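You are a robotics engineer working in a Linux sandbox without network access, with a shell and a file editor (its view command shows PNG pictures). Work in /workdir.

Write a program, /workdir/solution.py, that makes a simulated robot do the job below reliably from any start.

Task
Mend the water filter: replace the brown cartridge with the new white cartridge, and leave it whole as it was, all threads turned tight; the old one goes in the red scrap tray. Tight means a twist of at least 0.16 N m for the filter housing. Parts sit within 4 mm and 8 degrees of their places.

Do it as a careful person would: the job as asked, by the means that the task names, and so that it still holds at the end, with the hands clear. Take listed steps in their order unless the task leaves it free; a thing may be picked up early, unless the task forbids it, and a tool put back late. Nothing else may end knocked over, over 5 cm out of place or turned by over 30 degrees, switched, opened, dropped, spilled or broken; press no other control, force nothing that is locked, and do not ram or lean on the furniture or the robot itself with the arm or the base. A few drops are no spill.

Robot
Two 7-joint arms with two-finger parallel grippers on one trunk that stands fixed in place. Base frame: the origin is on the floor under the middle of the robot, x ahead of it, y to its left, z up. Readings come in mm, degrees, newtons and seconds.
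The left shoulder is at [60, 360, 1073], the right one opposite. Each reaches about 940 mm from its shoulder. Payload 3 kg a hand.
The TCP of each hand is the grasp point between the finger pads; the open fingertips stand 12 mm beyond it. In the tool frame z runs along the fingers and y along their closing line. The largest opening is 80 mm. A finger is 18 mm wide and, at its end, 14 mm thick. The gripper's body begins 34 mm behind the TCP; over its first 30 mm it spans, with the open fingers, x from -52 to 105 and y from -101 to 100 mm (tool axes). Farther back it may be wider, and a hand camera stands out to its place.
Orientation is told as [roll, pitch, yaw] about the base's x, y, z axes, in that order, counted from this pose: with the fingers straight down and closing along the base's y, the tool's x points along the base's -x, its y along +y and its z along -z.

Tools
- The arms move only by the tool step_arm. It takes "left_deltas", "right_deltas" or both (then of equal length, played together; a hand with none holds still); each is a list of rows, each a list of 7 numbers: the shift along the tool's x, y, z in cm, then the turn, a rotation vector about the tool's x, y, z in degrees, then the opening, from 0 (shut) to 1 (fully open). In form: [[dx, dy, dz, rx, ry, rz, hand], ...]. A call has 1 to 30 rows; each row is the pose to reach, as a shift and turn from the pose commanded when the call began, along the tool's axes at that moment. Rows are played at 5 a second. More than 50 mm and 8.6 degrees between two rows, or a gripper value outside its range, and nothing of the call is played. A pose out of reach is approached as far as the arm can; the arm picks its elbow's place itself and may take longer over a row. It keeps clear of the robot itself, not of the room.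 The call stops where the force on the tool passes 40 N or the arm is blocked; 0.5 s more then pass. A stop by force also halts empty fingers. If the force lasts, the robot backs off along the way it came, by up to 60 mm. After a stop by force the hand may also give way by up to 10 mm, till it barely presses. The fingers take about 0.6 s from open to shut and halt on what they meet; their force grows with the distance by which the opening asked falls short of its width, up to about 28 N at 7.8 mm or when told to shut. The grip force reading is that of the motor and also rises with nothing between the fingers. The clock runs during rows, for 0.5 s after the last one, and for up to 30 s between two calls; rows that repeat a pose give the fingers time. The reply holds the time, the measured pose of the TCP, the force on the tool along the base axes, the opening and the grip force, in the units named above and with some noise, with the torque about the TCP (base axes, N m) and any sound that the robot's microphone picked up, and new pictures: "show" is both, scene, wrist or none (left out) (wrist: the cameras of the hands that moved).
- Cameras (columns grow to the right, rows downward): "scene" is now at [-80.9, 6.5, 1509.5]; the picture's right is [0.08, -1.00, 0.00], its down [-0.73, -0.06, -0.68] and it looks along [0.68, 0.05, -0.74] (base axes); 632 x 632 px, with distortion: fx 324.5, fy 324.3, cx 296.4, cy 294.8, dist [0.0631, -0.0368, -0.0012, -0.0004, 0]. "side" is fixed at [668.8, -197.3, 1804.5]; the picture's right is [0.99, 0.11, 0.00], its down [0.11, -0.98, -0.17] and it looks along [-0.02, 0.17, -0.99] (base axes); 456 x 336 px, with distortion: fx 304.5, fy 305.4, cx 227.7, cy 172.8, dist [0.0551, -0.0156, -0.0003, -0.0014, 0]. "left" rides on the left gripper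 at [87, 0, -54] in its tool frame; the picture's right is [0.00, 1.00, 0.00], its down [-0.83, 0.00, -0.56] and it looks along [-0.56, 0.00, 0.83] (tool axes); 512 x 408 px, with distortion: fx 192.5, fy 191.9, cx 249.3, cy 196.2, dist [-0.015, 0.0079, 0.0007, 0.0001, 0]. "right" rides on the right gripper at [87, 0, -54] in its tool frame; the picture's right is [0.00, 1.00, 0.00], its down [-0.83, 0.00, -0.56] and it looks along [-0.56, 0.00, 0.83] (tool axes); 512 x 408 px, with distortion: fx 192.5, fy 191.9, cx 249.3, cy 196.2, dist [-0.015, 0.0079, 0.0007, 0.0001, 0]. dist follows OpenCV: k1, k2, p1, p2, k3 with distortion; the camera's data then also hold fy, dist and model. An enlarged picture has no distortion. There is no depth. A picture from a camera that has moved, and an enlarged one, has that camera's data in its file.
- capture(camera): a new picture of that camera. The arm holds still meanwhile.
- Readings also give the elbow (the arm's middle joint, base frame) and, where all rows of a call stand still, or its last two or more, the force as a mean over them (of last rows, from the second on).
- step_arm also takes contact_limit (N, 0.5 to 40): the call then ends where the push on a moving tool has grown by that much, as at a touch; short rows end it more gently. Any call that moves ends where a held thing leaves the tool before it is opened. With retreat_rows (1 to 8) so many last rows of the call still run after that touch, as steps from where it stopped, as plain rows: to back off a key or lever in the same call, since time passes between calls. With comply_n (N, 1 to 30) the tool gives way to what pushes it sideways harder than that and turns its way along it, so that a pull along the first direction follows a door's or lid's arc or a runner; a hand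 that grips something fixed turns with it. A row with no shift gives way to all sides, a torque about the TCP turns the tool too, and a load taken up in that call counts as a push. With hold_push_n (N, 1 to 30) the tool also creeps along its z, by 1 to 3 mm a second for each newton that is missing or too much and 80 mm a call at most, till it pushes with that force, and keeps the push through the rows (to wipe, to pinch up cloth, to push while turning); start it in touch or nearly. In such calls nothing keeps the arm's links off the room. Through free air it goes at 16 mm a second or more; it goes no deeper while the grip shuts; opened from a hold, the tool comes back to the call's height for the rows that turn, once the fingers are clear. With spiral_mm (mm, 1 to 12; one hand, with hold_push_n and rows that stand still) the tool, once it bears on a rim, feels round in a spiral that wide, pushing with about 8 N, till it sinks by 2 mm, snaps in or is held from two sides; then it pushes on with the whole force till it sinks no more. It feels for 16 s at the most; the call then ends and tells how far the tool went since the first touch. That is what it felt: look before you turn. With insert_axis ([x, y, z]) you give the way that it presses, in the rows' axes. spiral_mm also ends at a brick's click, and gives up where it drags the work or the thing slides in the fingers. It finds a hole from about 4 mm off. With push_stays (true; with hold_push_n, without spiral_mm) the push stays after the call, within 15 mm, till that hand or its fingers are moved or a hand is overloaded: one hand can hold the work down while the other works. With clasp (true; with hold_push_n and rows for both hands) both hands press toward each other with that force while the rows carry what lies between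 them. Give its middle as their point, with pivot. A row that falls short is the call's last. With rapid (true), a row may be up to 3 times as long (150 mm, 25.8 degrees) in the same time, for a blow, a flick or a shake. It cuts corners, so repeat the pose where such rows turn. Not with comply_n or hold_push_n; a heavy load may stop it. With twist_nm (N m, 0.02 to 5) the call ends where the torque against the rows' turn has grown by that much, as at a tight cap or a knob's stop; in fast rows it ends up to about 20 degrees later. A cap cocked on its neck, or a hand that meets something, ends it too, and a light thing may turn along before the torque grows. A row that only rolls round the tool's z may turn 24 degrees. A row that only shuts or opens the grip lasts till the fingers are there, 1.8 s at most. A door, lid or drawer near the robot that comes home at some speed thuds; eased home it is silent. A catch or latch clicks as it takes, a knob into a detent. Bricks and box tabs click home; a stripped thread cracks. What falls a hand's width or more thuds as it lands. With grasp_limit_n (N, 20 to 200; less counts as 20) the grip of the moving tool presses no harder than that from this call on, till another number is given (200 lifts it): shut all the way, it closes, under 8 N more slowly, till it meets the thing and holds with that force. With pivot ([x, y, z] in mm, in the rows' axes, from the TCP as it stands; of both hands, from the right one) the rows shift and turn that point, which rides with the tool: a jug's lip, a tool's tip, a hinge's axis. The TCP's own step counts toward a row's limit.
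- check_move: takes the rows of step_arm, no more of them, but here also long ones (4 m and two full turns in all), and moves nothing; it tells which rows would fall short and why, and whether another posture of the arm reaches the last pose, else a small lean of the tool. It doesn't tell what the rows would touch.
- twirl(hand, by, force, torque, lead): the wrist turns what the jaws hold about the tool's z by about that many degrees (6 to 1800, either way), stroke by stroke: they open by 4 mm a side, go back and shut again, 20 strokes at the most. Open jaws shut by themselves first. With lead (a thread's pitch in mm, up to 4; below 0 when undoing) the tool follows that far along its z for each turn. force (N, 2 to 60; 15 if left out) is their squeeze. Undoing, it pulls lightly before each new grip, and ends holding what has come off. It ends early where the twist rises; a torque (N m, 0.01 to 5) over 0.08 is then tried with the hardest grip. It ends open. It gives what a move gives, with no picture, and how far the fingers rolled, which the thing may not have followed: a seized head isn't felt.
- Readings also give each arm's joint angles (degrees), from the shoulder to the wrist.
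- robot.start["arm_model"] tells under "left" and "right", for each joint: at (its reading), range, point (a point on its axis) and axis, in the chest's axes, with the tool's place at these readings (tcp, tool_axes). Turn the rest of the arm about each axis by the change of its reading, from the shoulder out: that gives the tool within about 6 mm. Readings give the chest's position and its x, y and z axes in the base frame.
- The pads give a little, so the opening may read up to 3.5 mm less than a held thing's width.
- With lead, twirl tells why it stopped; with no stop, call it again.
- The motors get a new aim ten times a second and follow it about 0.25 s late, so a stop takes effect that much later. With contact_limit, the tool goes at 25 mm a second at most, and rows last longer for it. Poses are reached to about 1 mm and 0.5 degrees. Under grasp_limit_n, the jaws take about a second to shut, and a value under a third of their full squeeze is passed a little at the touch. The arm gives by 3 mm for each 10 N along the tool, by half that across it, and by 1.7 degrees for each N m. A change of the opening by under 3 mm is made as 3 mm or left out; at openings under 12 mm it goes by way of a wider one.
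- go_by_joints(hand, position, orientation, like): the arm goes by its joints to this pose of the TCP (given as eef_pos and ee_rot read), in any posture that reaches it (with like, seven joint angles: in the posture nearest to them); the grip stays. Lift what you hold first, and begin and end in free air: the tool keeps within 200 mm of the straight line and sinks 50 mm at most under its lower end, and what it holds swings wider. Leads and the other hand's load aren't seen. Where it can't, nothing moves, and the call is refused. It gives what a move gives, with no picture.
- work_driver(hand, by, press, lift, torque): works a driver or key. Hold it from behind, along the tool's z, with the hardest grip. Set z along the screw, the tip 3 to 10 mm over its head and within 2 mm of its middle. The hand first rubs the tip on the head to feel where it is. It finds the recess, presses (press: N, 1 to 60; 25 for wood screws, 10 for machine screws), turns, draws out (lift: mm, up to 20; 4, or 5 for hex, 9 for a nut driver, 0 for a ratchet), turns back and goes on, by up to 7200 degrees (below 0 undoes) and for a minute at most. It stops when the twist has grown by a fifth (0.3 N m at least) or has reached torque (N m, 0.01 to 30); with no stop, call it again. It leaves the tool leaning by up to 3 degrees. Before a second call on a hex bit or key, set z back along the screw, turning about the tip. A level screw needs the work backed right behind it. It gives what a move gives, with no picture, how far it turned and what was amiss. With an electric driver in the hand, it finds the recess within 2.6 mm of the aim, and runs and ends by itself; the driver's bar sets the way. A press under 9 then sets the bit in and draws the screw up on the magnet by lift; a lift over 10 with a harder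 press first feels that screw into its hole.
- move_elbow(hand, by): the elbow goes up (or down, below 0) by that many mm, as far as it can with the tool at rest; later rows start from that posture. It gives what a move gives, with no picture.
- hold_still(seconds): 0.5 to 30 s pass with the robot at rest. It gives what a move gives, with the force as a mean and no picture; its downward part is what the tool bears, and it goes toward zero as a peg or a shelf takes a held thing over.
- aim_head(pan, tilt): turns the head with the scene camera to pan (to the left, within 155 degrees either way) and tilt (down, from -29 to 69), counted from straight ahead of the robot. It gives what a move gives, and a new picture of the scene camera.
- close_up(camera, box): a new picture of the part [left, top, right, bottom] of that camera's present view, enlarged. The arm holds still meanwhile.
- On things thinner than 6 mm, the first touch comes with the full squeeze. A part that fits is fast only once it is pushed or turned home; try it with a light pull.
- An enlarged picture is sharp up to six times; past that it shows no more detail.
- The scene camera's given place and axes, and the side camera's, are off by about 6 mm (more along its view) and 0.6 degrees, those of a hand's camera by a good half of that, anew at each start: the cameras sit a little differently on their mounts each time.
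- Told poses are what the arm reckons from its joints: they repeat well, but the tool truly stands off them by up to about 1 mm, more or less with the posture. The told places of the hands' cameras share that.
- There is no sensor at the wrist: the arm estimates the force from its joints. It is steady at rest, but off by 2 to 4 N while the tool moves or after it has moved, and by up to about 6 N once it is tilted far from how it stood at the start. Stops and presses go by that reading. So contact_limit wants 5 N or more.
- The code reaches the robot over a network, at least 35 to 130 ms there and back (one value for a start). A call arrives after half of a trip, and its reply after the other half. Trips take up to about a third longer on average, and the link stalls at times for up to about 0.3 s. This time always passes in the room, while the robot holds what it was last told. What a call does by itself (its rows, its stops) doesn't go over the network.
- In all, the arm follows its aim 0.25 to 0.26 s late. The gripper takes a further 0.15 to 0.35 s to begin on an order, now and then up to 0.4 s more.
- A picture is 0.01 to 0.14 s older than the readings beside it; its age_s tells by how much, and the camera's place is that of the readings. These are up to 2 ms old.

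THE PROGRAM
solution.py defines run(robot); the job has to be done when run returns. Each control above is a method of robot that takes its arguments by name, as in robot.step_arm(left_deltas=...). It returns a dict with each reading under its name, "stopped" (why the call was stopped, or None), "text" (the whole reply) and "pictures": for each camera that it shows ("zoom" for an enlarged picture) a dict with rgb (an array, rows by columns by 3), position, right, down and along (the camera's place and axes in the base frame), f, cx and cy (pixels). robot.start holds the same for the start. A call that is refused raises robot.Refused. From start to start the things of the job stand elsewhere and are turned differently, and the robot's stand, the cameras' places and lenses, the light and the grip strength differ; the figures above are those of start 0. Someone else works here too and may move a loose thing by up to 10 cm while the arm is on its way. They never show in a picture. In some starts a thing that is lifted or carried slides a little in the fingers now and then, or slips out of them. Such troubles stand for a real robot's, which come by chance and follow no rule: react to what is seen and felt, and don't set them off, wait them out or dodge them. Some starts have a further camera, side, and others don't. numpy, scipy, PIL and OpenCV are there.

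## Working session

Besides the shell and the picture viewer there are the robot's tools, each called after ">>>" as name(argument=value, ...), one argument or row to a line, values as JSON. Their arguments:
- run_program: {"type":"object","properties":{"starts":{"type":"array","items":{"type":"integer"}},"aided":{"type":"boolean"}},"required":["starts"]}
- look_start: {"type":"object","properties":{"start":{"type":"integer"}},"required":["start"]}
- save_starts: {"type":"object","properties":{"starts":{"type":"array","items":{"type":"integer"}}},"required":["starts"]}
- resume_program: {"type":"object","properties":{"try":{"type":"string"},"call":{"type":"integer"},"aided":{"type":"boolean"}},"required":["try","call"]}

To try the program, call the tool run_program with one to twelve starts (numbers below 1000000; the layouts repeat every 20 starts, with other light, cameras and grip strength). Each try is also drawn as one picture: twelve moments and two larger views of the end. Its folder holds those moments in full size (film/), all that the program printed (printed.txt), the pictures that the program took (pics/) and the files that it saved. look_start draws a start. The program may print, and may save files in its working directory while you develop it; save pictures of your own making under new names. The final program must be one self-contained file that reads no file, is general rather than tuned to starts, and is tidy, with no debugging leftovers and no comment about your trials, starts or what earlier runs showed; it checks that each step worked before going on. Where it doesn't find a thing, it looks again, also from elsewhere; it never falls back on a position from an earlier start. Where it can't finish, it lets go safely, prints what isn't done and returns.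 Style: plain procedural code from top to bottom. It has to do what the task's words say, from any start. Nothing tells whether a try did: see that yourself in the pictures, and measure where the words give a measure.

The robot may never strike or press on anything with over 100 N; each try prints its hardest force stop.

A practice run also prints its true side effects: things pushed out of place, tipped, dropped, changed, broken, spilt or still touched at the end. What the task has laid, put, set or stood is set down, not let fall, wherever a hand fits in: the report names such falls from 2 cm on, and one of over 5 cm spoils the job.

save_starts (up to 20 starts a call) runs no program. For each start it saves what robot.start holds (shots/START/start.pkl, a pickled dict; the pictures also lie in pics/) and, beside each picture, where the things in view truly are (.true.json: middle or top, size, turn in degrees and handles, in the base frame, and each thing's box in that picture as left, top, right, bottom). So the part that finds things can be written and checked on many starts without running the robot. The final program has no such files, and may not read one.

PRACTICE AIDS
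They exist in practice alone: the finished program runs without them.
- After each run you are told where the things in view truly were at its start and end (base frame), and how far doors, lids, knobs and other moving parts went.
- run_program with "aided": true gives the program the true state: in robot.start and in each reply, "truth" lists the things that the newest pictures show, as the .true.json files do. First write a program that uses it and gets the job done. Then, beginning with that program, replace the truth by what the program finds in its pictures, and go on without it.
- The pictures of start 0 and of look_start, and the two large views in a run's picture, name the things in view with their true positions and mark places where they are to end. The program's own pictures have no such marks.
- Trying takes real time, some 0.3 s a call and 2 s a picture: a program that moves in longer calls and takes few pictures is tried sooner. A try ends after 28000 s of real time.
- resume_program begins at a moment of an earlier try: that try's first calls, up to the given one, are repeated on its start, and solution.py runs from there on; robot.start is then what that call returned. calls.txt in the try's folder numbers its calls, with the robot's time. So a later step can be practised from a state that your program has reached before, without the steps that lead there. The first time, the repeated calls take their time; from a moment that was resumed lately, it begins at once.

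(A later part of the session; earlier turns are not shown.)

```bash
cd /workdir && ls && wc -l p1_vision.py p2_motion.py p3_job.py devwrap.py && cat p2_motion.py
```

```text
build.sh
dev.py
devwrap.py
dims.py
dims2.py
e1.py
e2.py
e3.py
e4.py
e5.py
e6.py
e7.py
e8.py
fault0.py
lg.sh
lib0.py
mk.sh
mont.py
p1_vision.py
p2_motion.py
p2_old.py
p3_job.py
p3_old.py
pics
rect.py
runs
shots
solution.py
start0
stats.py
survey.py
t1.py
t10.py
t11.py
t12.py
t13.py
t14.py
t15.py
t16.py
t2.py
t3.py
t4.py
t5.py
t6.py
t7.py
t8.py
t9.py
  336 p1_vision.py
  401 p2_motion.py
  311 p3_job.py
   78 devwrap.py
 1126 total


DOWNWARD = np.diag([-1.0, 1.0, -1.0])
SIDES = {'left': 1.0, 'right': -1.0}
MIDDLE_YAW = {'left': -90.0, 'right': 50.0}
OPEN = 80.0
HOVER = 50.0
HIGH = 1030.0
SLANT = 35.0
# Points on the fingers, the gripper's body and the wrist, in the axes of the tool.
HAND = np.vstack([grid([-10, 10], [-58, 58], [-20, 12]), grid(np.linspace(-52, 105, 7), span(100, 25), [-34, -64]),
                  grid(span(60, 30), span(60, 30), [-120, -180, -240])])


class Trouble(Exception):
    """A step did not work out."""


def ask(rig, control, **arguments):
    reply = getattr(rig['robot'], control)(**arguments)
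    rig['now'].update(reply)
    return reply


def tool_pose(rig, hand):
    turn = Rotation.from_euler('xyz', rig['now'][hand + '_ee_rot'], degrees=True)
    return np.array(rig['now'][hand + '_eef_pos'], float), turn.as_matrix() @ DOWNWARD


def upright(yaw):
    return turned([0, 0, yaw]) @ DOWNWARD


def heading(direction):
    return np.degrees(np.arctan2(direction[1], direction[0]))


def at_height(point, height):
    return np.array([point[0], point[1], height], float)


def apart(a, b):
    return np.linalg.norm((a - b)[..., :2], axis=-1)


def standing(part, top):
    return {'part': part, 'top': top, 'up': UP, 'lost': False}


def foot_of(thing):
    return thing['top'] - thing['part']['length'] * thing['up']


def load_of(rig, hand):
    """The part that a hand holds, as it stands in the room."""
    held = rig['held'][hand]
    place, axes = tool_pose(rig, hand)
    return {'part': held['part'], 'top': place + axes @ held['top'], 'up': axes @ held['up']}


def spare_reach(hand, place):
    """How much farther out the hand could go, with its fingers straight down."""
    return 88 + np.sqrt(719 ** 2 - (place[..., 2] - 866) ** 2) - apart(place, np.array([60, 360 * SIDES[hand], 0]))


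def play(rig, hand, rows, **options):
    """Plays rows given in mm and degrees. Gives why they were stopped, or None."""
    deltas = [[float(v) for v in (*np.divide(row[:3], 10), *row[3:], rig['opening'][hand] / OPEN)] for row in rows]
    reply = ask(rig, 'step_arm', **{hand + '_deltas': deltas}, **options)
    held = rig['held'][hand]
    if held and (reply[hand + '_finger_gap'] < held['part']['width'] - 7 or 'left the tool' in (reply['stopped'] or '')):
        let_go(rig, hand, lost=True)
        raise Trouble('the %s slipped out' % held['name'])
    return reply['stopped']


def set_opening(rig, hand, opening):
    if min(opening, OPEN) != rig['opening'][hand]:
        rig['opening'][hand] = min(opening, OPEN)
        play(rig, hand, np.zeros((2, 6)))


def let_go(rig, hand, lost=False):
    """Opens the hand and notes where its load is left. A stopper counts as a part of the cartridge that it is in."""
    name, load = rig['held'][hand]['name'], load_of(rig, hand)
    rig['held'][hand] = None
    if load['part'] is not STOPPER:
        rig['things'][name] = dict(load, lost=lost)
    set_opening(rig, hand, load['part']['width'] + 28)


def move(rig, hand, place, axes, step=30.0, **options):
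    """Goes straight toward a pose, step mm a row. Gives why it was stopped, or None."""
    for _ in range(4):
        start, start_axes = tool_pose(rig, hand)
        way = np.append((place - start) @ start_axes, Rotation.from_matrix(start_axes.T @ axes).as_rotvec(degrees=True))
        count = int(np.ceil(max(1, np.linalg.norm(way[:3]) / step, np.linalg.norm(way[3:]) / 8)))
        stopped = play(rig, hand, [way * i / count for i in range(1, min(count, 30) + 1)], **options)
        if stopped or count <= 30:
            break
    return stopped


def reach(rig, hand, place, axes, within=5.0, **options):
    """Goes straight to a pose and makes sure that it got there."""
    for _ in range(3):
        if move(rig, hand, place, axes, **options):
            raise Trouble('the %s hand met something' % hand)
        now, now_axes = tool_pose(rig, hand)
        off = np.linalg.norm(now - place)
        if off < within:
            break
    if off > max(within, 2.0) or np.linalg.norm(now_axes - axes) > 0.03 * max(within, 2.0):
        raise Trouble('the %s hand does not reach' % hand)


def obstacles(rig):
    """What is on the table, as round columns: their highest points and their radii."""
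    seat, tap = rig['things']['collar']['top'], rig['tap']
    found = [(seat, 62), (seat + 50 * tap, 62), (seat + 27 * UP, 29)] + [(seat + 99 * UP + out * tap, 15) for out in (85, 115, 145)]
    for thing in rig['things'].values():
        part, up = thing['part'], thing['up']
        rise = part['radius'] * np.linalg.norm(up[:2])
        for along in (20 if part is PLUGGED else 0, -0.5 * part['length'], -part['length']):
            found.append((thing['top'] + along * up + rise * UP, part['radius']))
    return np.array([point for point, _ in found]), np.array([radius for _, radius in found])


def safe_level(rig, hand, start, end):
    """The height of the TCP at which an upright hand and its load pass over everything between two places."""
    points, radii = obstacles(rig)
    way = (end - start)[:2]
    along = np.clip((points - start)[:, :2] @ way / max(way @ way, 1.0), 0, 1)
    gaps = apart(points, start + along[:, None] * (end - start)) - radii
    needs = [(70, 30), (135, -16)]
    held = rig['held'][hand]
    if held:
        needs.append((held['part']['radius'] + 25, foot_of(held)[2] + 24))
    return max(points[gaps < width, 2].max(initial=SEAT + 5) + over for width, over in needs)


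def go_over(rig, hand, place, axes, within=5.0):
    """Goes up, across and down to a pose, turning the way that the wrist allows."""
    start, start_axes = tool_pose(rig, hand)
    slanted = max(lean(-start_axes[:, 2]), lean(-axes[:, 2])) > 20
    level = max(safe_level(rig, hand, start, place), HIGH if slanted else 0)
    if not slanted and spare_reach(hand, place) < -10:
        raise Trouble('the %s hand does not reach' % hand)
    if start[2] < level - 6:
        reach(rig, hand, at_height(start, level), start_axes, step=20)
    first, last = ((heading(-a[:, 0]) - MIDDLE_YAW[hand] + 180) % 360 for a in (start_axes, axes))
    if abs(first - last) > 150:
        reach(rig, hand, tool_pose(rig, hand)[0], upright(MIDDLE_YAW[hand]))
    if place[2] < level - 6:
        reach(rig, hand, at_height(place, level), axes)
    reach(rig, hand, place, axes, within)


def rest(rig, hand):
    """Takes a hand up and aside, out of the other's way and out of the head's view."""
    aside = rig['things']['collar']['top'][1] + (290 if hand == 'left' else -390)
    go_over(rig, hand, np.array([430, aside, 1150]), upright(0), 20)


def grip_pose(thing, yaw):
    """The hand's pose round a part: along its axis or, if it lies, slanting from its top with the camera toward its foot."""
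    up = thing['up']
    tilt = turned(unit(np.cross(UP, up)) * min(lean(up), SLANT))
    if lean(up) > SLANT:
        return thing['top'] - 18 * up + 5 * UP, tilt @ upright(heading(up))
    return thing['top'] - thing['part']['depth'] * up, tilt @ upright(yaw)


def standing_pose(rig, hand, foot, yaw):
    """The hand's pose in which its load is upright with its foot at this place."""
    held = rig['held'][hand]
    axes = Rotation.align_vectors([UP], [upright(yaw) @ held['up']])[0].as_matrix() @ upright(yaw)
    return foot - axes @ foot_of(held), axes


def free_yaw(rig, pose_at, yaws=range(-90, 61, 15)):
    """The turn at which a hand in pose_at(turn) keeps farthest from the things round it."""
    points, radii = obstacles(rig)

    def room(yaw):
        place, axes = pose_at(yaw)
        hand = (place + HAND @ axes.T)[:, None]
        gaps = np.maximum(apart(hand, points) - radii, hand[..., 2] - points[:, 2] + 10)
        return gaps[:, apart(points, place) > 30].min(initial=18) - 0.02 * abs(yaw)

    return max(yaws, key=room)


def note_lens(rig, camera, picture):
    """Keeps a camera's optics; for a hand's camera in the axes of the tool."""
    view = make_view(picture)
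    place, axes = tool_pose(rig, camera) if camera in SIDES else (np.zeros(3), np.eye(3))
    rig['lens'][camera] = {'eye': (view['eye'] - place) @ axes, 'axes': axes.T @ view['axes'], 'f': view['f'],
                           'centre': view['centre'], 'size': view['rgb'].shape[1::-1]}


def enlarged(rig, camera, points, margin):
    """An enlarged picture that takes in these points, with a margin in mm."""
    points = (np.reshape(points, (-1, 1, 3)) + margin * np.vstack([np.eye(3), -np.eye(3)])).reshape(-1, 3)
    if camera in SIDES:
        place, axes = tool_pose(rig, camera)
        points = (points - place) @ axes
    lens = rig['lens'][camera]
    uv, size = pixels(lens, points), np.array(lens['size'])
    box = [*np.clip(uv.min(0), 0, size - 60), *np.clip(uv.max(0), 60, size)]
    return ask(rig, 'close_up', camera=camera, box=[int(v) for v in box])['pictures']['zoom']


def look(rig, camera, points, margin):
    return make_view(enlarged(rig, camera, points, margin), rig['mount'][camera])


def look_wide(rig, hand):
    return make_view(ask(rig, 'capture', camera=hand)['pictures'][hand], rig['mount'][hand])


def survey(rig):
    """The head's view of all the table that the hands can reach."""
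    return look(rig, 'scene', [(620, -500, TABLE), (620, 640, TABLE), (330, 0, TABLE), (850, 0, 950)], 0)


def measure(rig, hand, thing):
    """Looks closely where a part is, if it leans and, of a cartridge, if the stopper is in it. Tells if it is there."""
    part, guess, up = thing['part'], thing['top'], thing['up']
    lies = lean(up) > SLANT
    view = look(rig, hand, [guess, foot_of(thing)] if lies else guess, 55)
    found = []
    for form in (CARTRIDGE, PLUGGED) if part is CARTRIDGE or part is PLUGGED else (part,):
        fits = [] if lies else [fit_standing(view, form, guess, 14, 0 if form is COLLAR else 5)]
        if lies or fits[0][2] < 0.6 and form is not COLLAR:
            fits.append(fit_free(view, form, guess if lies else fits[0][0], up))
        top, axis, share = plainest(fits)
        score = pose_scores(view, form, top[None], axis[None], 1)[0]
        if share > 0.45 and score > 0.27:
            found.append((score + 0.2 * (form is PLUGGED), {'part': form, 'top': top, 'up': axis}))
    if found:
        thing.update(max(found, key=lambda entry: entry[0])[1])
    return bool(found)


def seek(rig, thing, view, near, half):
    """Looks for a part, standing or lying, on the table or on the filter's base round a place. Tells if it shows."""
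    part = thing['part']
    spots = at_height(near, SEAT) + grid(span(half, 5), span(half, 5), [0] if part is COLLAR else [0, TABLE + 2 - SEAT])
    for other in rig['things'].values():
        if other is not thing and other['part']['radius'] == part['radius']:
            spots = spots[apart(spots, (other['top'] + foot_of(other)) / 2) > 38]
    top, up, score = search_anyhow(view, part, spots)
    foot = top - part['length'] * up
    if part is CARTRIDGE and apart(top, near) < apart(foot, near) - 1:
        top, up = foot, -up  # Its ends look alike, and it has fallen away from where it stood.
    if score > 0.27:
        thing.update(top=top, up=up)
    return score > 0.27


def close_in(rig, hand, thing, yaw, over):
    """Goes over a part until it is seen right under the hand, or under the foot of its load. Gives the hand's turn, or None."""
    for _ in range(3):
        guess = thing['top']
        if rig['held'][hand]:
            turn = yaw or 0
            go_over(rig, hand, *standing_pose(rig, hand, guess + over * UP, turn))
        else:
            turn = free_yaw(rig, lambda yaw: grip_pose(thing, yaw)) if yaw is None else yaw
            place, axes = grip_pose(thing, turn)
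            go_over(rig, hand, place - (thing['part']['depth'] + over) * axes[:, 2], axes)
        if not measure(rig, hand, thing):
            return None
        if apart(thing['top'], guess) < 6:
            return turn
    return None


def locate(rig, hand, name, yaw=None, over=HOVER):
    """Finds and measures a part: where it was, else from high over that place, else with the head. Gives the hand's turn."""
    thing = rig['things'][name]
    last = dict(thing)
    turn = None if thing['lost'] else close_in(rig, hand, thing, yaw, over)
    for with_head, side in ((False, 0), (False, -90), (True, 0)):
        if turn is None:
            thing.update(last, lost=True)
            if with_head:
                rest(rig, hand)
                seek(rig, thing, survey(rig), last['top'], 380)
            near = thing['top']
            go_over(rig, hand, at_height(near, max(HIGH, safe_level(rig, hand, near, near))), upright(side), 30)
            if seek(rig, thing, look(rig, hand, at_height(near, 810), 190), near, 170):
                turn = close_in(rig, hand, thing, yaw, over)
    if turn is None:
        thing.update(last, lost=True)
        raise Trouble('the %s is not to be found' % name)
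    thing['lost'] = False
    return turn


def calibrate(rig, hand, name, height):
    """Finds how a hand's camera sits on its mount, by looking from three sides at a part whose top is at this height."""
    thing = rig['things'][name]
    for _ in range(3):
        locate(rig, hand, name, 0)
        pictures = []
        for yaw in (0, 60, -60):
            reach(rig, hand, thing['top'] + 43 * UP, upright(yaw))
            pictures.append(enlarged(rig, hand, thing['top'], 55))
        mount, top, misfit = fit_mount(pictures, thing['part'], at_height(thing['top'], height))
        if misfit < 1.0:
            rig['mount'][hand], thing['top'] = mount, top
            return
    raise Trouble('the views of the %s camera do not agree' % hand)


def grip(rig, hand, name, thing):
    """Shuts the hand on a part and checks that it is between the pads."""
    part = thing['part']
    set_opening(rig, hand, 0.0)
    if abs(rig['now'][hand + '_finger_gap'] - part['width']) > 4:
        set_opening(rig, hand, part['width'] + 28)
        raise Trouble('the grip missed the %s' % name)
    place, axes = tool_pose(rig, hand)
    rig['held'][hand] = {'name': name, 'part': part, 'top': (thing['top'] - place) @ axes, 'up': thing['up'] @ axes}
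    rig['things'].pop(name, None)


def pick(rig, hand, name, thing, yaw):
    """From over a part, goes down round it and grips it."""
    place, axes = grip_pose(thing, yaw)
    set_opening(rig, hand, thing['part']['width'] + 34)
    reach(rig, hand, place - (thing['part']['depth'] + 22) * axes[:, 2], axes, 0.6)
    reach(rig, hand, place, axes, 0.6, step=5, contact_limit=10)
    grip(rig, hand, name, thing)


def measure_hold(rig, hand):
    """Looks how the load sits in the fingers. Gives the middle of its foot."""
    load = load_of(rig, hand)
    place, axes = tool_pose(rig, hand)
    view = look(rig, hand, [load['top'], foot_of(load)], load['part']['radius'] + 14)
    top, up, share = fit_held(view, load['part'], load['top'], load['up'], place, axes[:, 1])
    if share > 0.35:
        rig['held'][hand].update(top=(top - place) @ axes, up=up @ axes)
    return foot_of(load_of(rig, hand))


def lift(rig, hand, height):
    """Draws the load up, setting it upright, until its foot is at this height, even if it slides on the way."""
    foot, yaw = foot_of(load_of(rig, hand)), rig['now'][hand + '_ee_rot'][2]
    for _ in range(3):
        reach(rig, hand, *standing_pose(rig, hand, at_height(foot, max(height, foot[2])), yaw), step=15)
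        foot = measure_hold(rig, hand)
        if foot[2] > height - 6:
            break


def set_down(rig, hand, foot, yaw, entry, slack):
    """Lowers the load from over the height entry until its foot rests at a place, give or take slack, and lets go.

    Where it comes to rest too high, as on a rim, it is raised a little and tried a little to each side.
    """
    height = entry + 14
    for aside in ((0, 0), (0, 0), (1.8, 0), (-1.8, 0), (0, 1.8), (0, -1.8)):
        place, axes = standing_pose(rig, hand, foot + (*aside, 0), yaw)
        reach(rig, hand, place + (height - foot[2]) * UP, axes, 0.5, step=15)
        touched = height > foot[2] + 12 and move(rig, hand, place + 9 * UP, axes, step=4, contact_limit=8)
        touched = touched or move(rig, hand, place - (9 + slack) * UP, axes, step=2, contact_limit=6)
        high = tool_pose(rig, hand)[0][2] - place[2]
        if abs(high) > slack:
            high = measure_hold(rig, hand)[2] - foot[2]
        if touched and abs(high) < slack:
            return let_go(rig, hand)
        height = foot[2] + high + 4
    reach(rig, hand, standing_pose(rig, hand, at_height(foot, entry + 24), yaw)[0], axes, step=10)
    raise Trouble('the %s does not go down into its place' % rig['held'][hand]['name'])


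def stand_up(rig, hand):
    """Turns a part that was gripped lying upright in the air, and stands it where it lay."""
    load = load_of(rig, hand)
    spot = rig['held'][hand].setdefault('spot', (load['top'] + foot_of(load)) / 2 - load['part']['radius'] * UP)
    yaw = free_yaw(rig, lambda yaw: standing_pose(rig, hand, spot, yaw), SIDES[hand] * np.arange(-30, 61, 15))
    go_over(rig, hand, *standing_pose(rig, hand, spot + 70 * UP, yaw))
    measure_hold(rig, hand)
    set_down(rig, hand, spot, yaw, spot[2] + 20, 12)


def take(rig, hand, name, height, yaw=None):
    """Picks a part up, standing it up first if it lies, and lifts its foot to this height."""
    for _ in range(3):
        if not rig['held'][hand]:
            turn = locate(rig, hand, name) if yaw is None else yaw
            pick(rig, hand, name, rig['things'][name], turn)
        if lean(-rig['held'][hand]['up']) < SLANT and 'spot' not in rig['held'][hand]:
            return lift(rig, hand, height)
        stand_up(rig, hand)
        yaw = None
    raise Trouble('the %s does not stay upright' % name)
```

```bash
cd /workdir && cat p3_job.py && cat devwrap.py && cat build.sh && cat lg.sh && cat fault0.py
```

```text
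PITCH = 3.0
THREAD = 3 * 360.0
STROKE = 168.0
STROKE_YAWS = (-120.0, 48.0)
GIVE = 1.7
OVER_FILTER = 115 + 19 + 22
RETRIES = 8


def seat(rig):
    """The middle of the filter's collar, where the cartridge and the housing sit."""
    return rig['things']['collar']['top']


def note_seat(rig, thing):
    """Takes the filter's place from a part that sits on it."""
    rig['things']['collar'] = standing(COLLAR, at_height(foot_of(thing), SEAT))


def on_filter(thing):
    return lean(thing['up']) < SLANT and SEAT - 6 < foot_of(thing)[2] < SEAT + 30


def find_things(rig):
    """Finds the filter and the new cartridge with the head, and sets the left hand's camera right on the filter."""
    for pan, tilt in ((0, 45), (12, 52), (-12, 40)):
        note_lens(rig, 'scene', ask(rig, 'aim_head', pan=pan, tilt=tilt)['pictures']['scene'])
        view = survey(rig)
        housing, housing_score = search_standing(view, HOUSING, np.array([620, 60, SEAT + 141]), (300, 560))
        white, white_score = search_standing(view, CARTRIDGE, np.array([620, 60, TRAY_FLOOR + 115]), (300, 560))
        if housing_score > 0.24 and white_score > 0.35:
            break
        for hand, side in SIDES.items():
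            reach(rig, hand, np.array([450, 300 * side, 1200]), upright(0), 30)
    else:
        raise Trouble('the filter and the new cartridge are not both to be seen')
    housing = fit_standing(view, HOUSING, housing, 4)[0]
    things = rig['things'] = {'housing': standing(HOUSING, housing), 'new cartridge': standing(CARTRIDGE, white)}
    note_seat(rig, things['housing'])
    rig['tap'] = find_tap(view, seat(rig))
    rest(rig, 'right')
    calibrate(rig, 'left', 'housing', SEAT + 141)
    note_seat(rig, things['housing'])
    rig['shut height'] = things['housing']['top'][2]
    error = things['housing']['top'] - housing
    if np.linalg.norm(error) < 35:
        rig['mount']['scene'][:3] += error @ view['axes']
        things['new cartridge']['top'] += at_height(error, 0)


def turn_housing(rig, by, step, **options):
    """Turns the held housing, inward for by > 0, along its thread. Gives how far the hand went."""
    before = tool_pose(rig, 'left')[1]
    angles = np.linspace(0, by, int(np.ceil(abs(by) / step)) + 1)[1:]
    still = [0] * 3 if 'hold_push_n' in options else []
    play(rig, 'left', [(0, 0, PITCH * a / 360, 0, 0, a) for a in [*still, *angles]], **options)
    return Rotation.from_matrix(before.T @ tool_pose(rig, 'left')[1]).as_rotvec(degrees=True)[2]


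def grip_housing_again(rig, out, yaw):
    """Opens, rolls back to yaw and grips the housing, which is undone by the angle out."""
    let_go(rig, 'left')
    back = rig['now']['left_ee_rot'][2] - yaw
    if abs(back) > 1:
        play(rig, 'left', [(0, 0, 0, 0, 0, a) for a in np.linspace(0, back, int(np.ceil(abs(back) / 23.9)) + 1)[1:]])
    housing = standing(HOUSING, at_height(seat(rig), rig['shut height'] + PITCH * np.clip(out, 0, THREAD) / 360))
    reach(rig, 'left', *grip_pose(housing, yaw), 0.6)
    grip(rig, 'left', 'housing', housing)


def undone_by(rig):
    """By about how many degrees the housing is undone, going by its height."""
    return (rig['things']['housing']['top'][2] - rig['shut height']) * 360 / PITCH


def break_loose(rig):
    """Undoes the tight part of the thread slowly, pressing down so that the base stays put. Gives the angle undone."""
    rig['tap'] = find_tap(look(rig, 'scene', seat(rig), 180), seat(rig))
    for push in (15, 28):
        went = turn_housing(rig, -48, 2, hold_push_n=push)
        base_turn = (heading(find_tap(look(rig, 'scene', seat(rig), 180), seat(rig))) - heading(rig['tap'])) % 360
        if not 10 < base_turn < 55:
            return -went
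        turn_housing(rig, base_turn, 3)
        grip_housing_again(rig, 0, STROKE_YAWS[0])
    raise Trouble('the base turns with the housing')


def unscrew(rig, yaw):
    """Turns the housing on the filter until a light pull lifts it."""
    out = undone_by(rig)
    pick(rig, 'left', 'housing', rig['things']['housing'], yaw)
    if out < 180:
        out = break_loose(rig)
    for stroke in range(12):
        if out > THREAD + 30 or stroke == 0 and out > THREAD - 180:
            place, axes = tool_pose(rig, 'left')
            if not move(rig, 'left', place - 12 * axes[:, 2], axes, step=1.2, contact_limit=7):
                return
        grip_housing_again(rig, out, STROKE_YAWS[0])
        out -= turn_housing(rig, -STROKE, 24)
    raise Trouble('the housing does not come off')


def take_housing(rig):
    """Takes the housing up from wherever it is; from the filter it is unscrewed and drawn off over the cartridge."""
    things, yaw = rig['things'], None
    if not rig['held']['left']:
        yaw = locate(rig, 'left', 'housing', STROKE_YAWS[0] if on_filter(things['housing']) else None)
        if on_filter(things['housing']):
            if undone_by(rig) < THREAD + 100:
                note_seat(rig, things['housing'])
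            things.setdefault('old cartridge', standing(PLUGGED, seat(rig) + 115 * UP))
            unscrew(rig, yaw)
    housing = load_of(rig, 'left') if rig['held']['left'] else things['housing']
    take(rig, 'left', 'housing', SEAT + OVER_FILTER if apart(housing['top'], seat(rig)) < 50 else TABLE + 60, yaw)


def free_spot(rig, hand):
    """A spot of bare table on a hand's side of the filter, where its load can stand with room for the hand."""
    points, room, from_sides = bare_table(survey(rig), seat(rig) + (0, 120, 0))
    tops, radii = obstacles(rig)
    from_tall = (apart(points[:, None], tops) - radii)[:, tops[:, 2] > SEAT + 10].min(1)
    ahead, left = (points - seat(rig))[:, :2].T
    margin = np.min([room - 44, from_sides - 125, from_tall - 108, SIDES[hand] * left - 40 - np.clip(ahead, 0, 90),
                     spare_reach(hand, points + 310 * UP) - 10], axis=0)
    best = (np.minimum(margin, 22) - 0.08 * apart(points, seat(rig))).argmax()
    if room[best] < 36:
        raise Trouble('there is no free room on the table')
    return points[best]


def park(rig, hand):
    """Stands the load on a free spot of the table. Gives the hand's turn."""
    if apart(tool_pose(rig, hand)[0], seat(rig)) > 30:
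        rest(rig, hand)
    spot = free_spot(rig, hand)
    yaw = free_yaw(rig, lambda yaw: standing_pose(rig, hand, spot, yaw))
    go_over(rig, hand, *standing_pose(rig, hand, spot + 60 * UP, yaw))
    measure_hold(rig, hand)
    set_down(rig, hand, spot, yaw, TABLE + 10, 3)
    return yaw


def open_filter(rig):
    """Takes the housing off and stands it on the table."""
    take_housing(rig)
    white = rig['things']['new cartridge']
    top, score = search_standing(survey(rig), CARTRIDGE, white['top'], (130, 130))
    if score > 0.35:
        white['top'] = top
    locate(rig, 'left', 'housing', park(rig, 'left'))
    if lean(rig['things']['housing']['up']) > 5:
        raise Trouble('the housing does not stand upright')


def move_stopper(rig):
    """Moves the stopper from the old cartridge into the new one."""
    old, new = rig['things']['old cartridge'], rig['things']['new cartridge']
    if not rig['held']['left']:
        yaw = locate(rig, 'left', 'old cartridge')
        if old['part'] is PLUGGED:
            pick(rig, 'left', 'stopper', dict(old, part=STOPPER, top=old['top'] + 18.6 * old['up']), yaw)
            old['part'] = CARTRIDGE
            lift(rig, 'left', old['top'][2] + 24)
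    if rig['held']['left']:
        yaw = locate(rig, 'left', 'new cartridge', free_yaw(rig, lambda yaw: grip_pose(new, yaw)), 28)
        measure_hold(rig, 'left')
        set_down(rig, 'left', new['top'] - 12 * UP, yaw, new['top'][2], 2.5)
        new['part'] = PLUGGED
    locate(rig, 'left', 'new cartridge')
    if new['part'] is not PLUGGED:
        raise Trouble('the stopper is not in the new cartridge')


def over_red_tray(rig, hand):
    """Brings the load over the red tray, wherever that stands now. Gives the middle of the tray's floor."""
    middle = find_red_tray(look_wide(rig, hand))
    for _ in range(4):
        if middle is None:
            rest(rig, hand)
            middle = find_red_tray(survey(rig))
        if middle is not None:
            go_over(rig, hand, *standing_pose(rig, hand, middle + 60 * UP, 0))
            guess, middle = middle, find_red_tray(look_wide(rig, hand))
            if middle is not None and apart(middle, guess) < 12:
                return middle
    raise Trouble('the red tray is not to be seen')


def scrap_old(rig):
    """Stands the old cartridge in the red tray."""
    rest(rig, 'left')
    if not rig['mount']['right'].any():
        calibrate(rig, 'right', 'old cartridge', SEAT + 115)
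    take(rig, 'right', 'old cartridge', SEAT + 120)
    middle = over_red_tray(rig, 'right')
    measure_hold(rig, 'right')
    set_down(rig, 'right', middle, 0, TRAY_FLOOR + 30, 3)
    locate(rig, 'right', 'old cartridge', 0)
    if apart(foot_of(rig['things']['old cartridge']), middle) > 30:
        raise Trouble('the old cartridge is not in the red tray')
    rest(rig, 'right')


def seat_new(rig):
    """Sets the new cartridge, with the stopper, on the spigot."""
    take(rig, 'left', 'new cartridge', SEAT + 52)
    locate(rig, 'left', 'collar', 0, 52)
    measure_hold(rig, 'left')
    set_down(rig, 'left', seat(rig), 0, SEAT + 27, 3)
    locate(rig, 'left', 'new cartridge', 0)
    new = rig['things']['new cartridge']
    if np.linalg.norm(new['top'] - seat(rig) - 115 * UP) > 4:
        raise Trouble('the new cartridge is not on its seat')
    if new['part'] is not PLUGGED:
        rig['done'].discard(move_stopper)


def put_housing_on(rig):
    """Sets the housing over the new cartridge, down on its thread."""
    take_housing(rig)
    locate(rig, 'left', 'collar', 0, OVER_FILTER)
    rig['things']['new cartridge']['top'] = seat(rig) + 115 * UP
    measure_hold(rig, 'left')
    set_down(rig, 'left', seat(rig) + 9 * UP, 0, SEAT + 134, 2.5)


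def tighten(rig, out):
    """Turns the held housing in, fast at first and then a little at a time. Gives the twist at which it is tight.

    The twist is gauged both by the torque reading and by how far the wrist gives, less what these show while
    the thread runs free. It is tight at the hard stop, or where the twist stays well over what is asked.
    """
    gauge = []
    for _ in range(10):
        left, lag = STROKE, 0.0
        if out > 75:
            went = turn_housing(rig, min(STROKE, out - 72), 24, twist_nm=0.45)
            left, out = left - went, out - went
        for _ in range(int(left / 3)):
            went = turn_housing(rig, 3, 3)
            lag, out = lag + 3 - went, out - went
            gauge.append((lag / GIVE + rig['now']['left_torque'][2]) / 2)
            twists = np.array(gauge) - np.clip(np.median(gauge[:8]), -0.1, 0.15)
            if twists[-1] > 0.42 or twists[-5:-1].sum() > 4 * 0.27 or twists[-9:].sum() > 9 * 0.2:
                return twists[-2:].mean()
        grip_housing_again(rig, out, STROKE_YAWS[1])
    raise Trouble('the housing does not get tight')


def screw_on(rig):
    """Screws the housing tight and checks that it is all the way down."""
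    yaw = locate(rig, 'left', 'housing', STROKE_YAWS[1])
    housing, out = rig['things']['housing'], undone_by(rig)
    if not on_filter(housing) or lean(housing['up']) > 3 or out > THREAD + 360:
        rig['done'].discard(put_housing_on)
        raise Trouble('the housing does not sit on its thread')
    note_seat(rig, housing)
    pick(rig, 'left', 'housing', housing, yaw)
    twist = tighten(rig, THREAD if out > THREAD - 150 else out - 100)
    let_go(rig, 'left')
    locate(rig, 'left', 'housing', rig['now']['left_ee_rot'][2])
    if undone_by(rig) > 180:
        rig['done'].discard(put_housing_on)
        raise Trouble('the housing binds before it is down')
    print('The housing is tight, at a twist of about %.2f N m.' % twist)


def clear_hands(rig):
    """Puts down what a hand may still hold, and takes both hands away."""
    for hand in SIDES:
        if rig['held'][hand]:
            park(rig, hand)
        rest(rig, hand)


STEPS = {find_things: 'find the filter and the new cartridge', open_filter: 'take the housing off',
         move_stopper: 'move the stopper to the new cartridge', scrap_old: 'put the old cartridge in the red tray',
         seat_new: 'set the new cartridge on the filter', put_housing_on: 'put the housing back',
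         screw_on: 'screw the housing tight', clear_hands: 'take the hands clear'}


def attempt(rig, step):
    """Tries a step. After trouble, a housing that sits on the filter is let go, so that it is never pulled at."""
    try:
        step(rig)
        rig['done'].add(step)
    except (Trouble, rig['robot'].Refused) as trouble:
        print('Could not %s: %s.' % (STEPS[step], trouble))
        held = rig['held']['left']
        if held and held['part'] is HOUSING and on_filter(load_of(rig, 'left')):
            let_go(rig, 'left')


def run(robot):
    rig = {'robot': robot, 'now': dict(robot.start), 'lens': {}, 'things': {}, 'done': set(),
           'mount': {camera: np.zeros(6) for camera in ('scene', 'left', 'right')},
           'opening': {hand: OPEN for hand in SIDES}, 'held': {hand: None for hand in SIDES}}
    for hand in SIDES:
        note_lens(rig, hand, robot.start['pictures'][hand])
    for _ in range(len(STEPS) + RETRIES):
        attempt(rig, next(step for step in STEPS if step not in rig['done']))
        if len(rig['done']) == len(STEPS):
            print('The filter is mended.')
            return
    if rig['things']:
        attempt(rig, clear_hands)
    print('Not done: %s.' % '; '.join(what for step, what in STEPS.items() if step not in rig['done']))


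# ---------------------------------------------------------------- dev only
import time as _time, pickle as _pickle
np.set_printoptions(suppress=True, linewidth=200, precision=1)
_T, _LAST, _N = {}, {}, [0]
_NAMES = {'housing': 'filter housing', 'stopper': 'cartridge stopper', 'old cartridge': 'brown cartridge', 'new cartridge': 'white cartridge'}
_LOG = open('log.txt', 'w')
_print = print
def print(*a):
    _print(*a); _log('>>', *a)
def _log(*a):
    _print('[%d]' % _N[0], *a, file=_LOG, flush=True)
_ask = ask
def ask(rig, control, **kw):
    _N[0] += 1
    if _N[0] > 1100: raise RuntimeError('watchdog')
    r = _ask(rig, control, **kw)
    if r.get('stopped'): _log('  stop', r['time'], r['stopped'][:80])
    snd = [l for l in r['text'].split('\n') if 'sound' in l]
    if snd: _log('  sound', r['time'], snd)
    if r.get('pictures') and r.get('truth'):
        held = [_NAMES[h['name']] for h in rig['held'].values() if h]
        for t in r['truth']:
            if 'centre' not in t: continue
            n, c = t['name'], np.array(t['centre']); _T[n] = t
            if n in held or n == 'cartridge stopper' and 'white cartridge' in held: _LAST.pop(n, None); continue
            if n in _LAST and np.linalg.norm(c - _LAST[n]) > (10 if n == 'filter housing' else 3): _log('  MOVED', rig['now']['time'], n, _LAST[n], c, 'tilt', t['tilt'], 'yaw', t['yaw'])
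            _LAST[n] = c
    return r
def _wrap(name, after):
    f = globals()[name]
    def g(*a, **k):
        r = f(*a, **k); after(r, *a, **k); return r
    globals()[name] = g
def _pname(p): return [k for k in ('HOUSING', 'CARTRIDGE', 'PLUGGED', 'STOPPER', 'COLLAR') if globals()[k] is p][0]
def _near(top):
    c = [np.array(t['centre']) for n, t in _T.items() if n in _NAMES.values()]
    return (top - min(c, key=lambda q: apart(q, top)))[:2] if c else ''
_quiet = [0]
def _a(r, view, part, guess, reach, rise=0):
    if not _quiet[0]: _log('  stand', _pname(part), r[0], 'd', r[0] - guess, 'share %.2f score %.2f' % (r[2], pose_scores(view, part, r[0][None], UP[None], 1)[0]), 'err', _near(r[0]))
_wrap('fit_standing', _a)
_fm = fit_mount
def fit_mount(*a):
    _quiet[0] = 1; r = _fm(*a); _quiet[0] = 0; _log('  mount', r[0], r[1], '%.2f' % r[2], 'err', _near(r[1])); return r
_wrap('search_standing', lambda r, view, part, *a: _log('  search', _pname(part), r[0], '%.2f' % r[1]))
def _a(r, view, part, top, up, place, y):
    z = -UP; axes = np.column_stack([np.cross(y, z), y, z])
    _log('  hold', _pname(part), 'top', (r[0] - place) @ axes, 'tilt', np.degrees((r[1] @ axes)[:2]), 'share %.2f' % r[2], 'midz %.1f' % (r[0] - r[1] * part['length'] / 2)[2], 'true', [(t['centre'], t['tilt']) for n, t in _T.items() if n in _NAMES.values() and apart(np.array(t['centre']), place) < 20 and abs(t['centre'][2] - (r[0] - r[1] * part['length'] / 2)[2]) < 20][:1])
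_wrap('fit_held', _a)
_wrap('find_tap', lambda r, *a: _log('  tap %.0f' % heading(r), _T.get('water filter base', {}).get('yaw')))
_wrap('search_anyhow', lambda r, view, part, *a: _log('  anyhow', _pname(part), r[0], r[1], '%.2f' % r[2]))
_wrap('measure', lambda r, rig, hand, t: _log('  measure', r, _pname(t['part']), t['top'], 'lean %.0f' % lean(t['up']), 'err', _near((t['top'] + foot_of(t)) / 2)))
_wrap('fit_free', lambda r, view, part, *a: _log('    free', _pname(part), r[0], 'lean %.0f share %.2f' % (lean(r[1]), r[2])))
_wrap('free_spot', lambda r, *a: _log('  spot', r))
_wrap('over_red_tray', lambda r, *a: _log('  red', r, _T.get('red scrap tray', {}).get('centre')))
_wrap('grip', lambda r, rig, hand, name, *a: _log('  grip', name, rig['now']['time'], rig['now'][hand + '_finger_gap'], rig['now'][hand + '_eef_pos'], rig['now'][hand + '_contact_force']))
_lg = let_go
def let_go(rig, hand, lost=False):
    n = rig['now']; h = rig['held'][hand]; p, a = tool_pose(rig, hand)
    if 'stroke' not in _state: _log('  let go', h['name'], n['time'], 'foot', p + a @ (h['top'] - h['part']['length'] * h['up']), n[hand + '_contact_force'], 'LOST' if lost else '')
    _state.discard('stroke')
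    r = _lg(rig, hand, lost)
    if lost:
        ask(rig, 'hold_still', seconds=1.5); q = ask(rig, 'capture', camera=hand); q2 = ask(rig, 'capture', camera='scene')
        _log('  LOST state', [(t['name'][:9], t['centre'], t['tilt']) for n, t in _T.items() if n in _NAMES.values()])
    return r
_state = set()
def _a(r, rig, by, step, **k):
    _state.add('stroke'); _log('  turn %.0f went %.1f Tz %.2f' % (by, r, rig['now']['left_torque'][2]), rig['now']['left_contact_force'])
_wrap('turn_housing', _a)
_attempt = attempt
def attempt(rig, step):
    _log('==', STEPS[step], rig['now']['time'], 'wall %.0f' % (_time.time() - _t0))
    _pickle.dump(({k: v for k, v in rig.items() if k not in ('robot', 'now', 'done')}, STEPS[step]), open('rig_%03d.pkl' % _N[0], 'wb'))
    _attempt(rig, step)
_t0 = _time.time()
#!/bin/bash
cd /workdir
if [ "$1" = dev ]; then cat p1_vision.py p2_motion.py p3_job.py devwrap.py $2 > solution.py; else cat p1_vision.py p2_motion.py p3_job.py > solution.py; fi
python -c "import solution" && rm -f log.txt
#!/bin/bash
# short digest of a run's log
for d in "$@"; do echo "#### $d"; grep -E ">>|MOVED|LOST|sound|left the tool|mount" $d/log.txt | cut -c1-170
echo -n "  min shares: "; for p in HOUSING CARTRIDGE PLUGGED COLLAR; do echo -n "$p $(grep "stand $p" $d/log.txt | grep -o 'share [0-9.]*' | cut -d' ' -f2 | sort | head -1) "; done; echo
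echo -n "  holds: "; grep " hold " $d/log.txt | sed -E 's/.*hold (...).* top \[ *[-0-9.]+ +([-0-9.]+) +([-0-9.]+) *\] tilt \[ *([-0-9.]+).*share ([0-9.]+).*/\1 \3 t\4 s\5;/' | tr '\n' ' '; echo
echo -n "  lag/Tz: "; grep "turn 3 went" $d/log.txt | awk '{l+=3-$5; printf "%.1f/%s ",l,$7}' | tr ' ' '\n' | tail -14 | tr '\n' ' '; echo " n=$(grep -c 'turn 3 went' $d/log.txt)"; done

# dev only: topple one part, take pictures, stop
class _Stop(Exception): pass
_lift0 = lift
_F = {}
def lift(rig, hand, height):
    if 'rng' not in _F:
        k = int(abs(rig['robot'].start['left_eef_pos'][0] * 10 + rig['robot'].start['right_eef_pos'][1] * 7)); _F['rng'] = np.random.default_rng(k)
        _F['who'] = ['new cartridge', 'old cartridge', 'stopper', 'housing', 'new cartridge', 'stopper'][k % 6]; _log('fault', _F['who'])
    name = rig['held'][hand]['name']
    if name != _F['who'] or name == 'housing' and height > 850: return _lift0(rig, hand, height)
    p, a = tool_pose(rig, hand); az = _F['rng'].uniform(0, 2 * np.pi); d = np.array([np.cos(az), np.sin(az), 0])
    reach(rig, hand, p + 38 * UP, a, step=15)
    reach(rig, hand, p + 38 * UP + (25 * d if name == 'stopper' else 0), turned(np.cross(UP, d) * (15 if name == 'stopper' else 22)) @ a, step=15)
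    foot = p.copy(); let_go(rig, hand, lost=True); set_opening(rig, hand, 80)
    for yaw in (0, -90):
        reach(rig, hand, at_height(foot, 1030), upright(yaw), 30); look(rig, hand, at_height(foot, 770), 190)
    for n in ('cartridge stopper', _NAMES[name]):
        c = np.array(_T[n]['centre'])
        if c[2] > 740 and spare_reach(hand, c + 140 * UP) > 0:
            for yaw in (-60, 30):
                reach(rig, hand, at_height(c, 1000), upright(yaw), 30); reach(rig, hand, at_height(c, max(safe_level(rig, hand, c, c), c[2] + 90)), upright(yaw), 30); look(rig, hand, c, 50 if 'stopper' in n else 100)
                _log('close', n, _T[n])
    rest(rig, hand); survey(rig)
    _pickle.dump((({k: v for k, v in rig.items() if k not in ('robot', 'now')}), dict(_T), name, hand, foot), open('rig_999.pkl', 'wb'))
    raise _Stop()
_run0 = run
def run(robot):
    try: _run0(robot)
    except _Stop: pass
```

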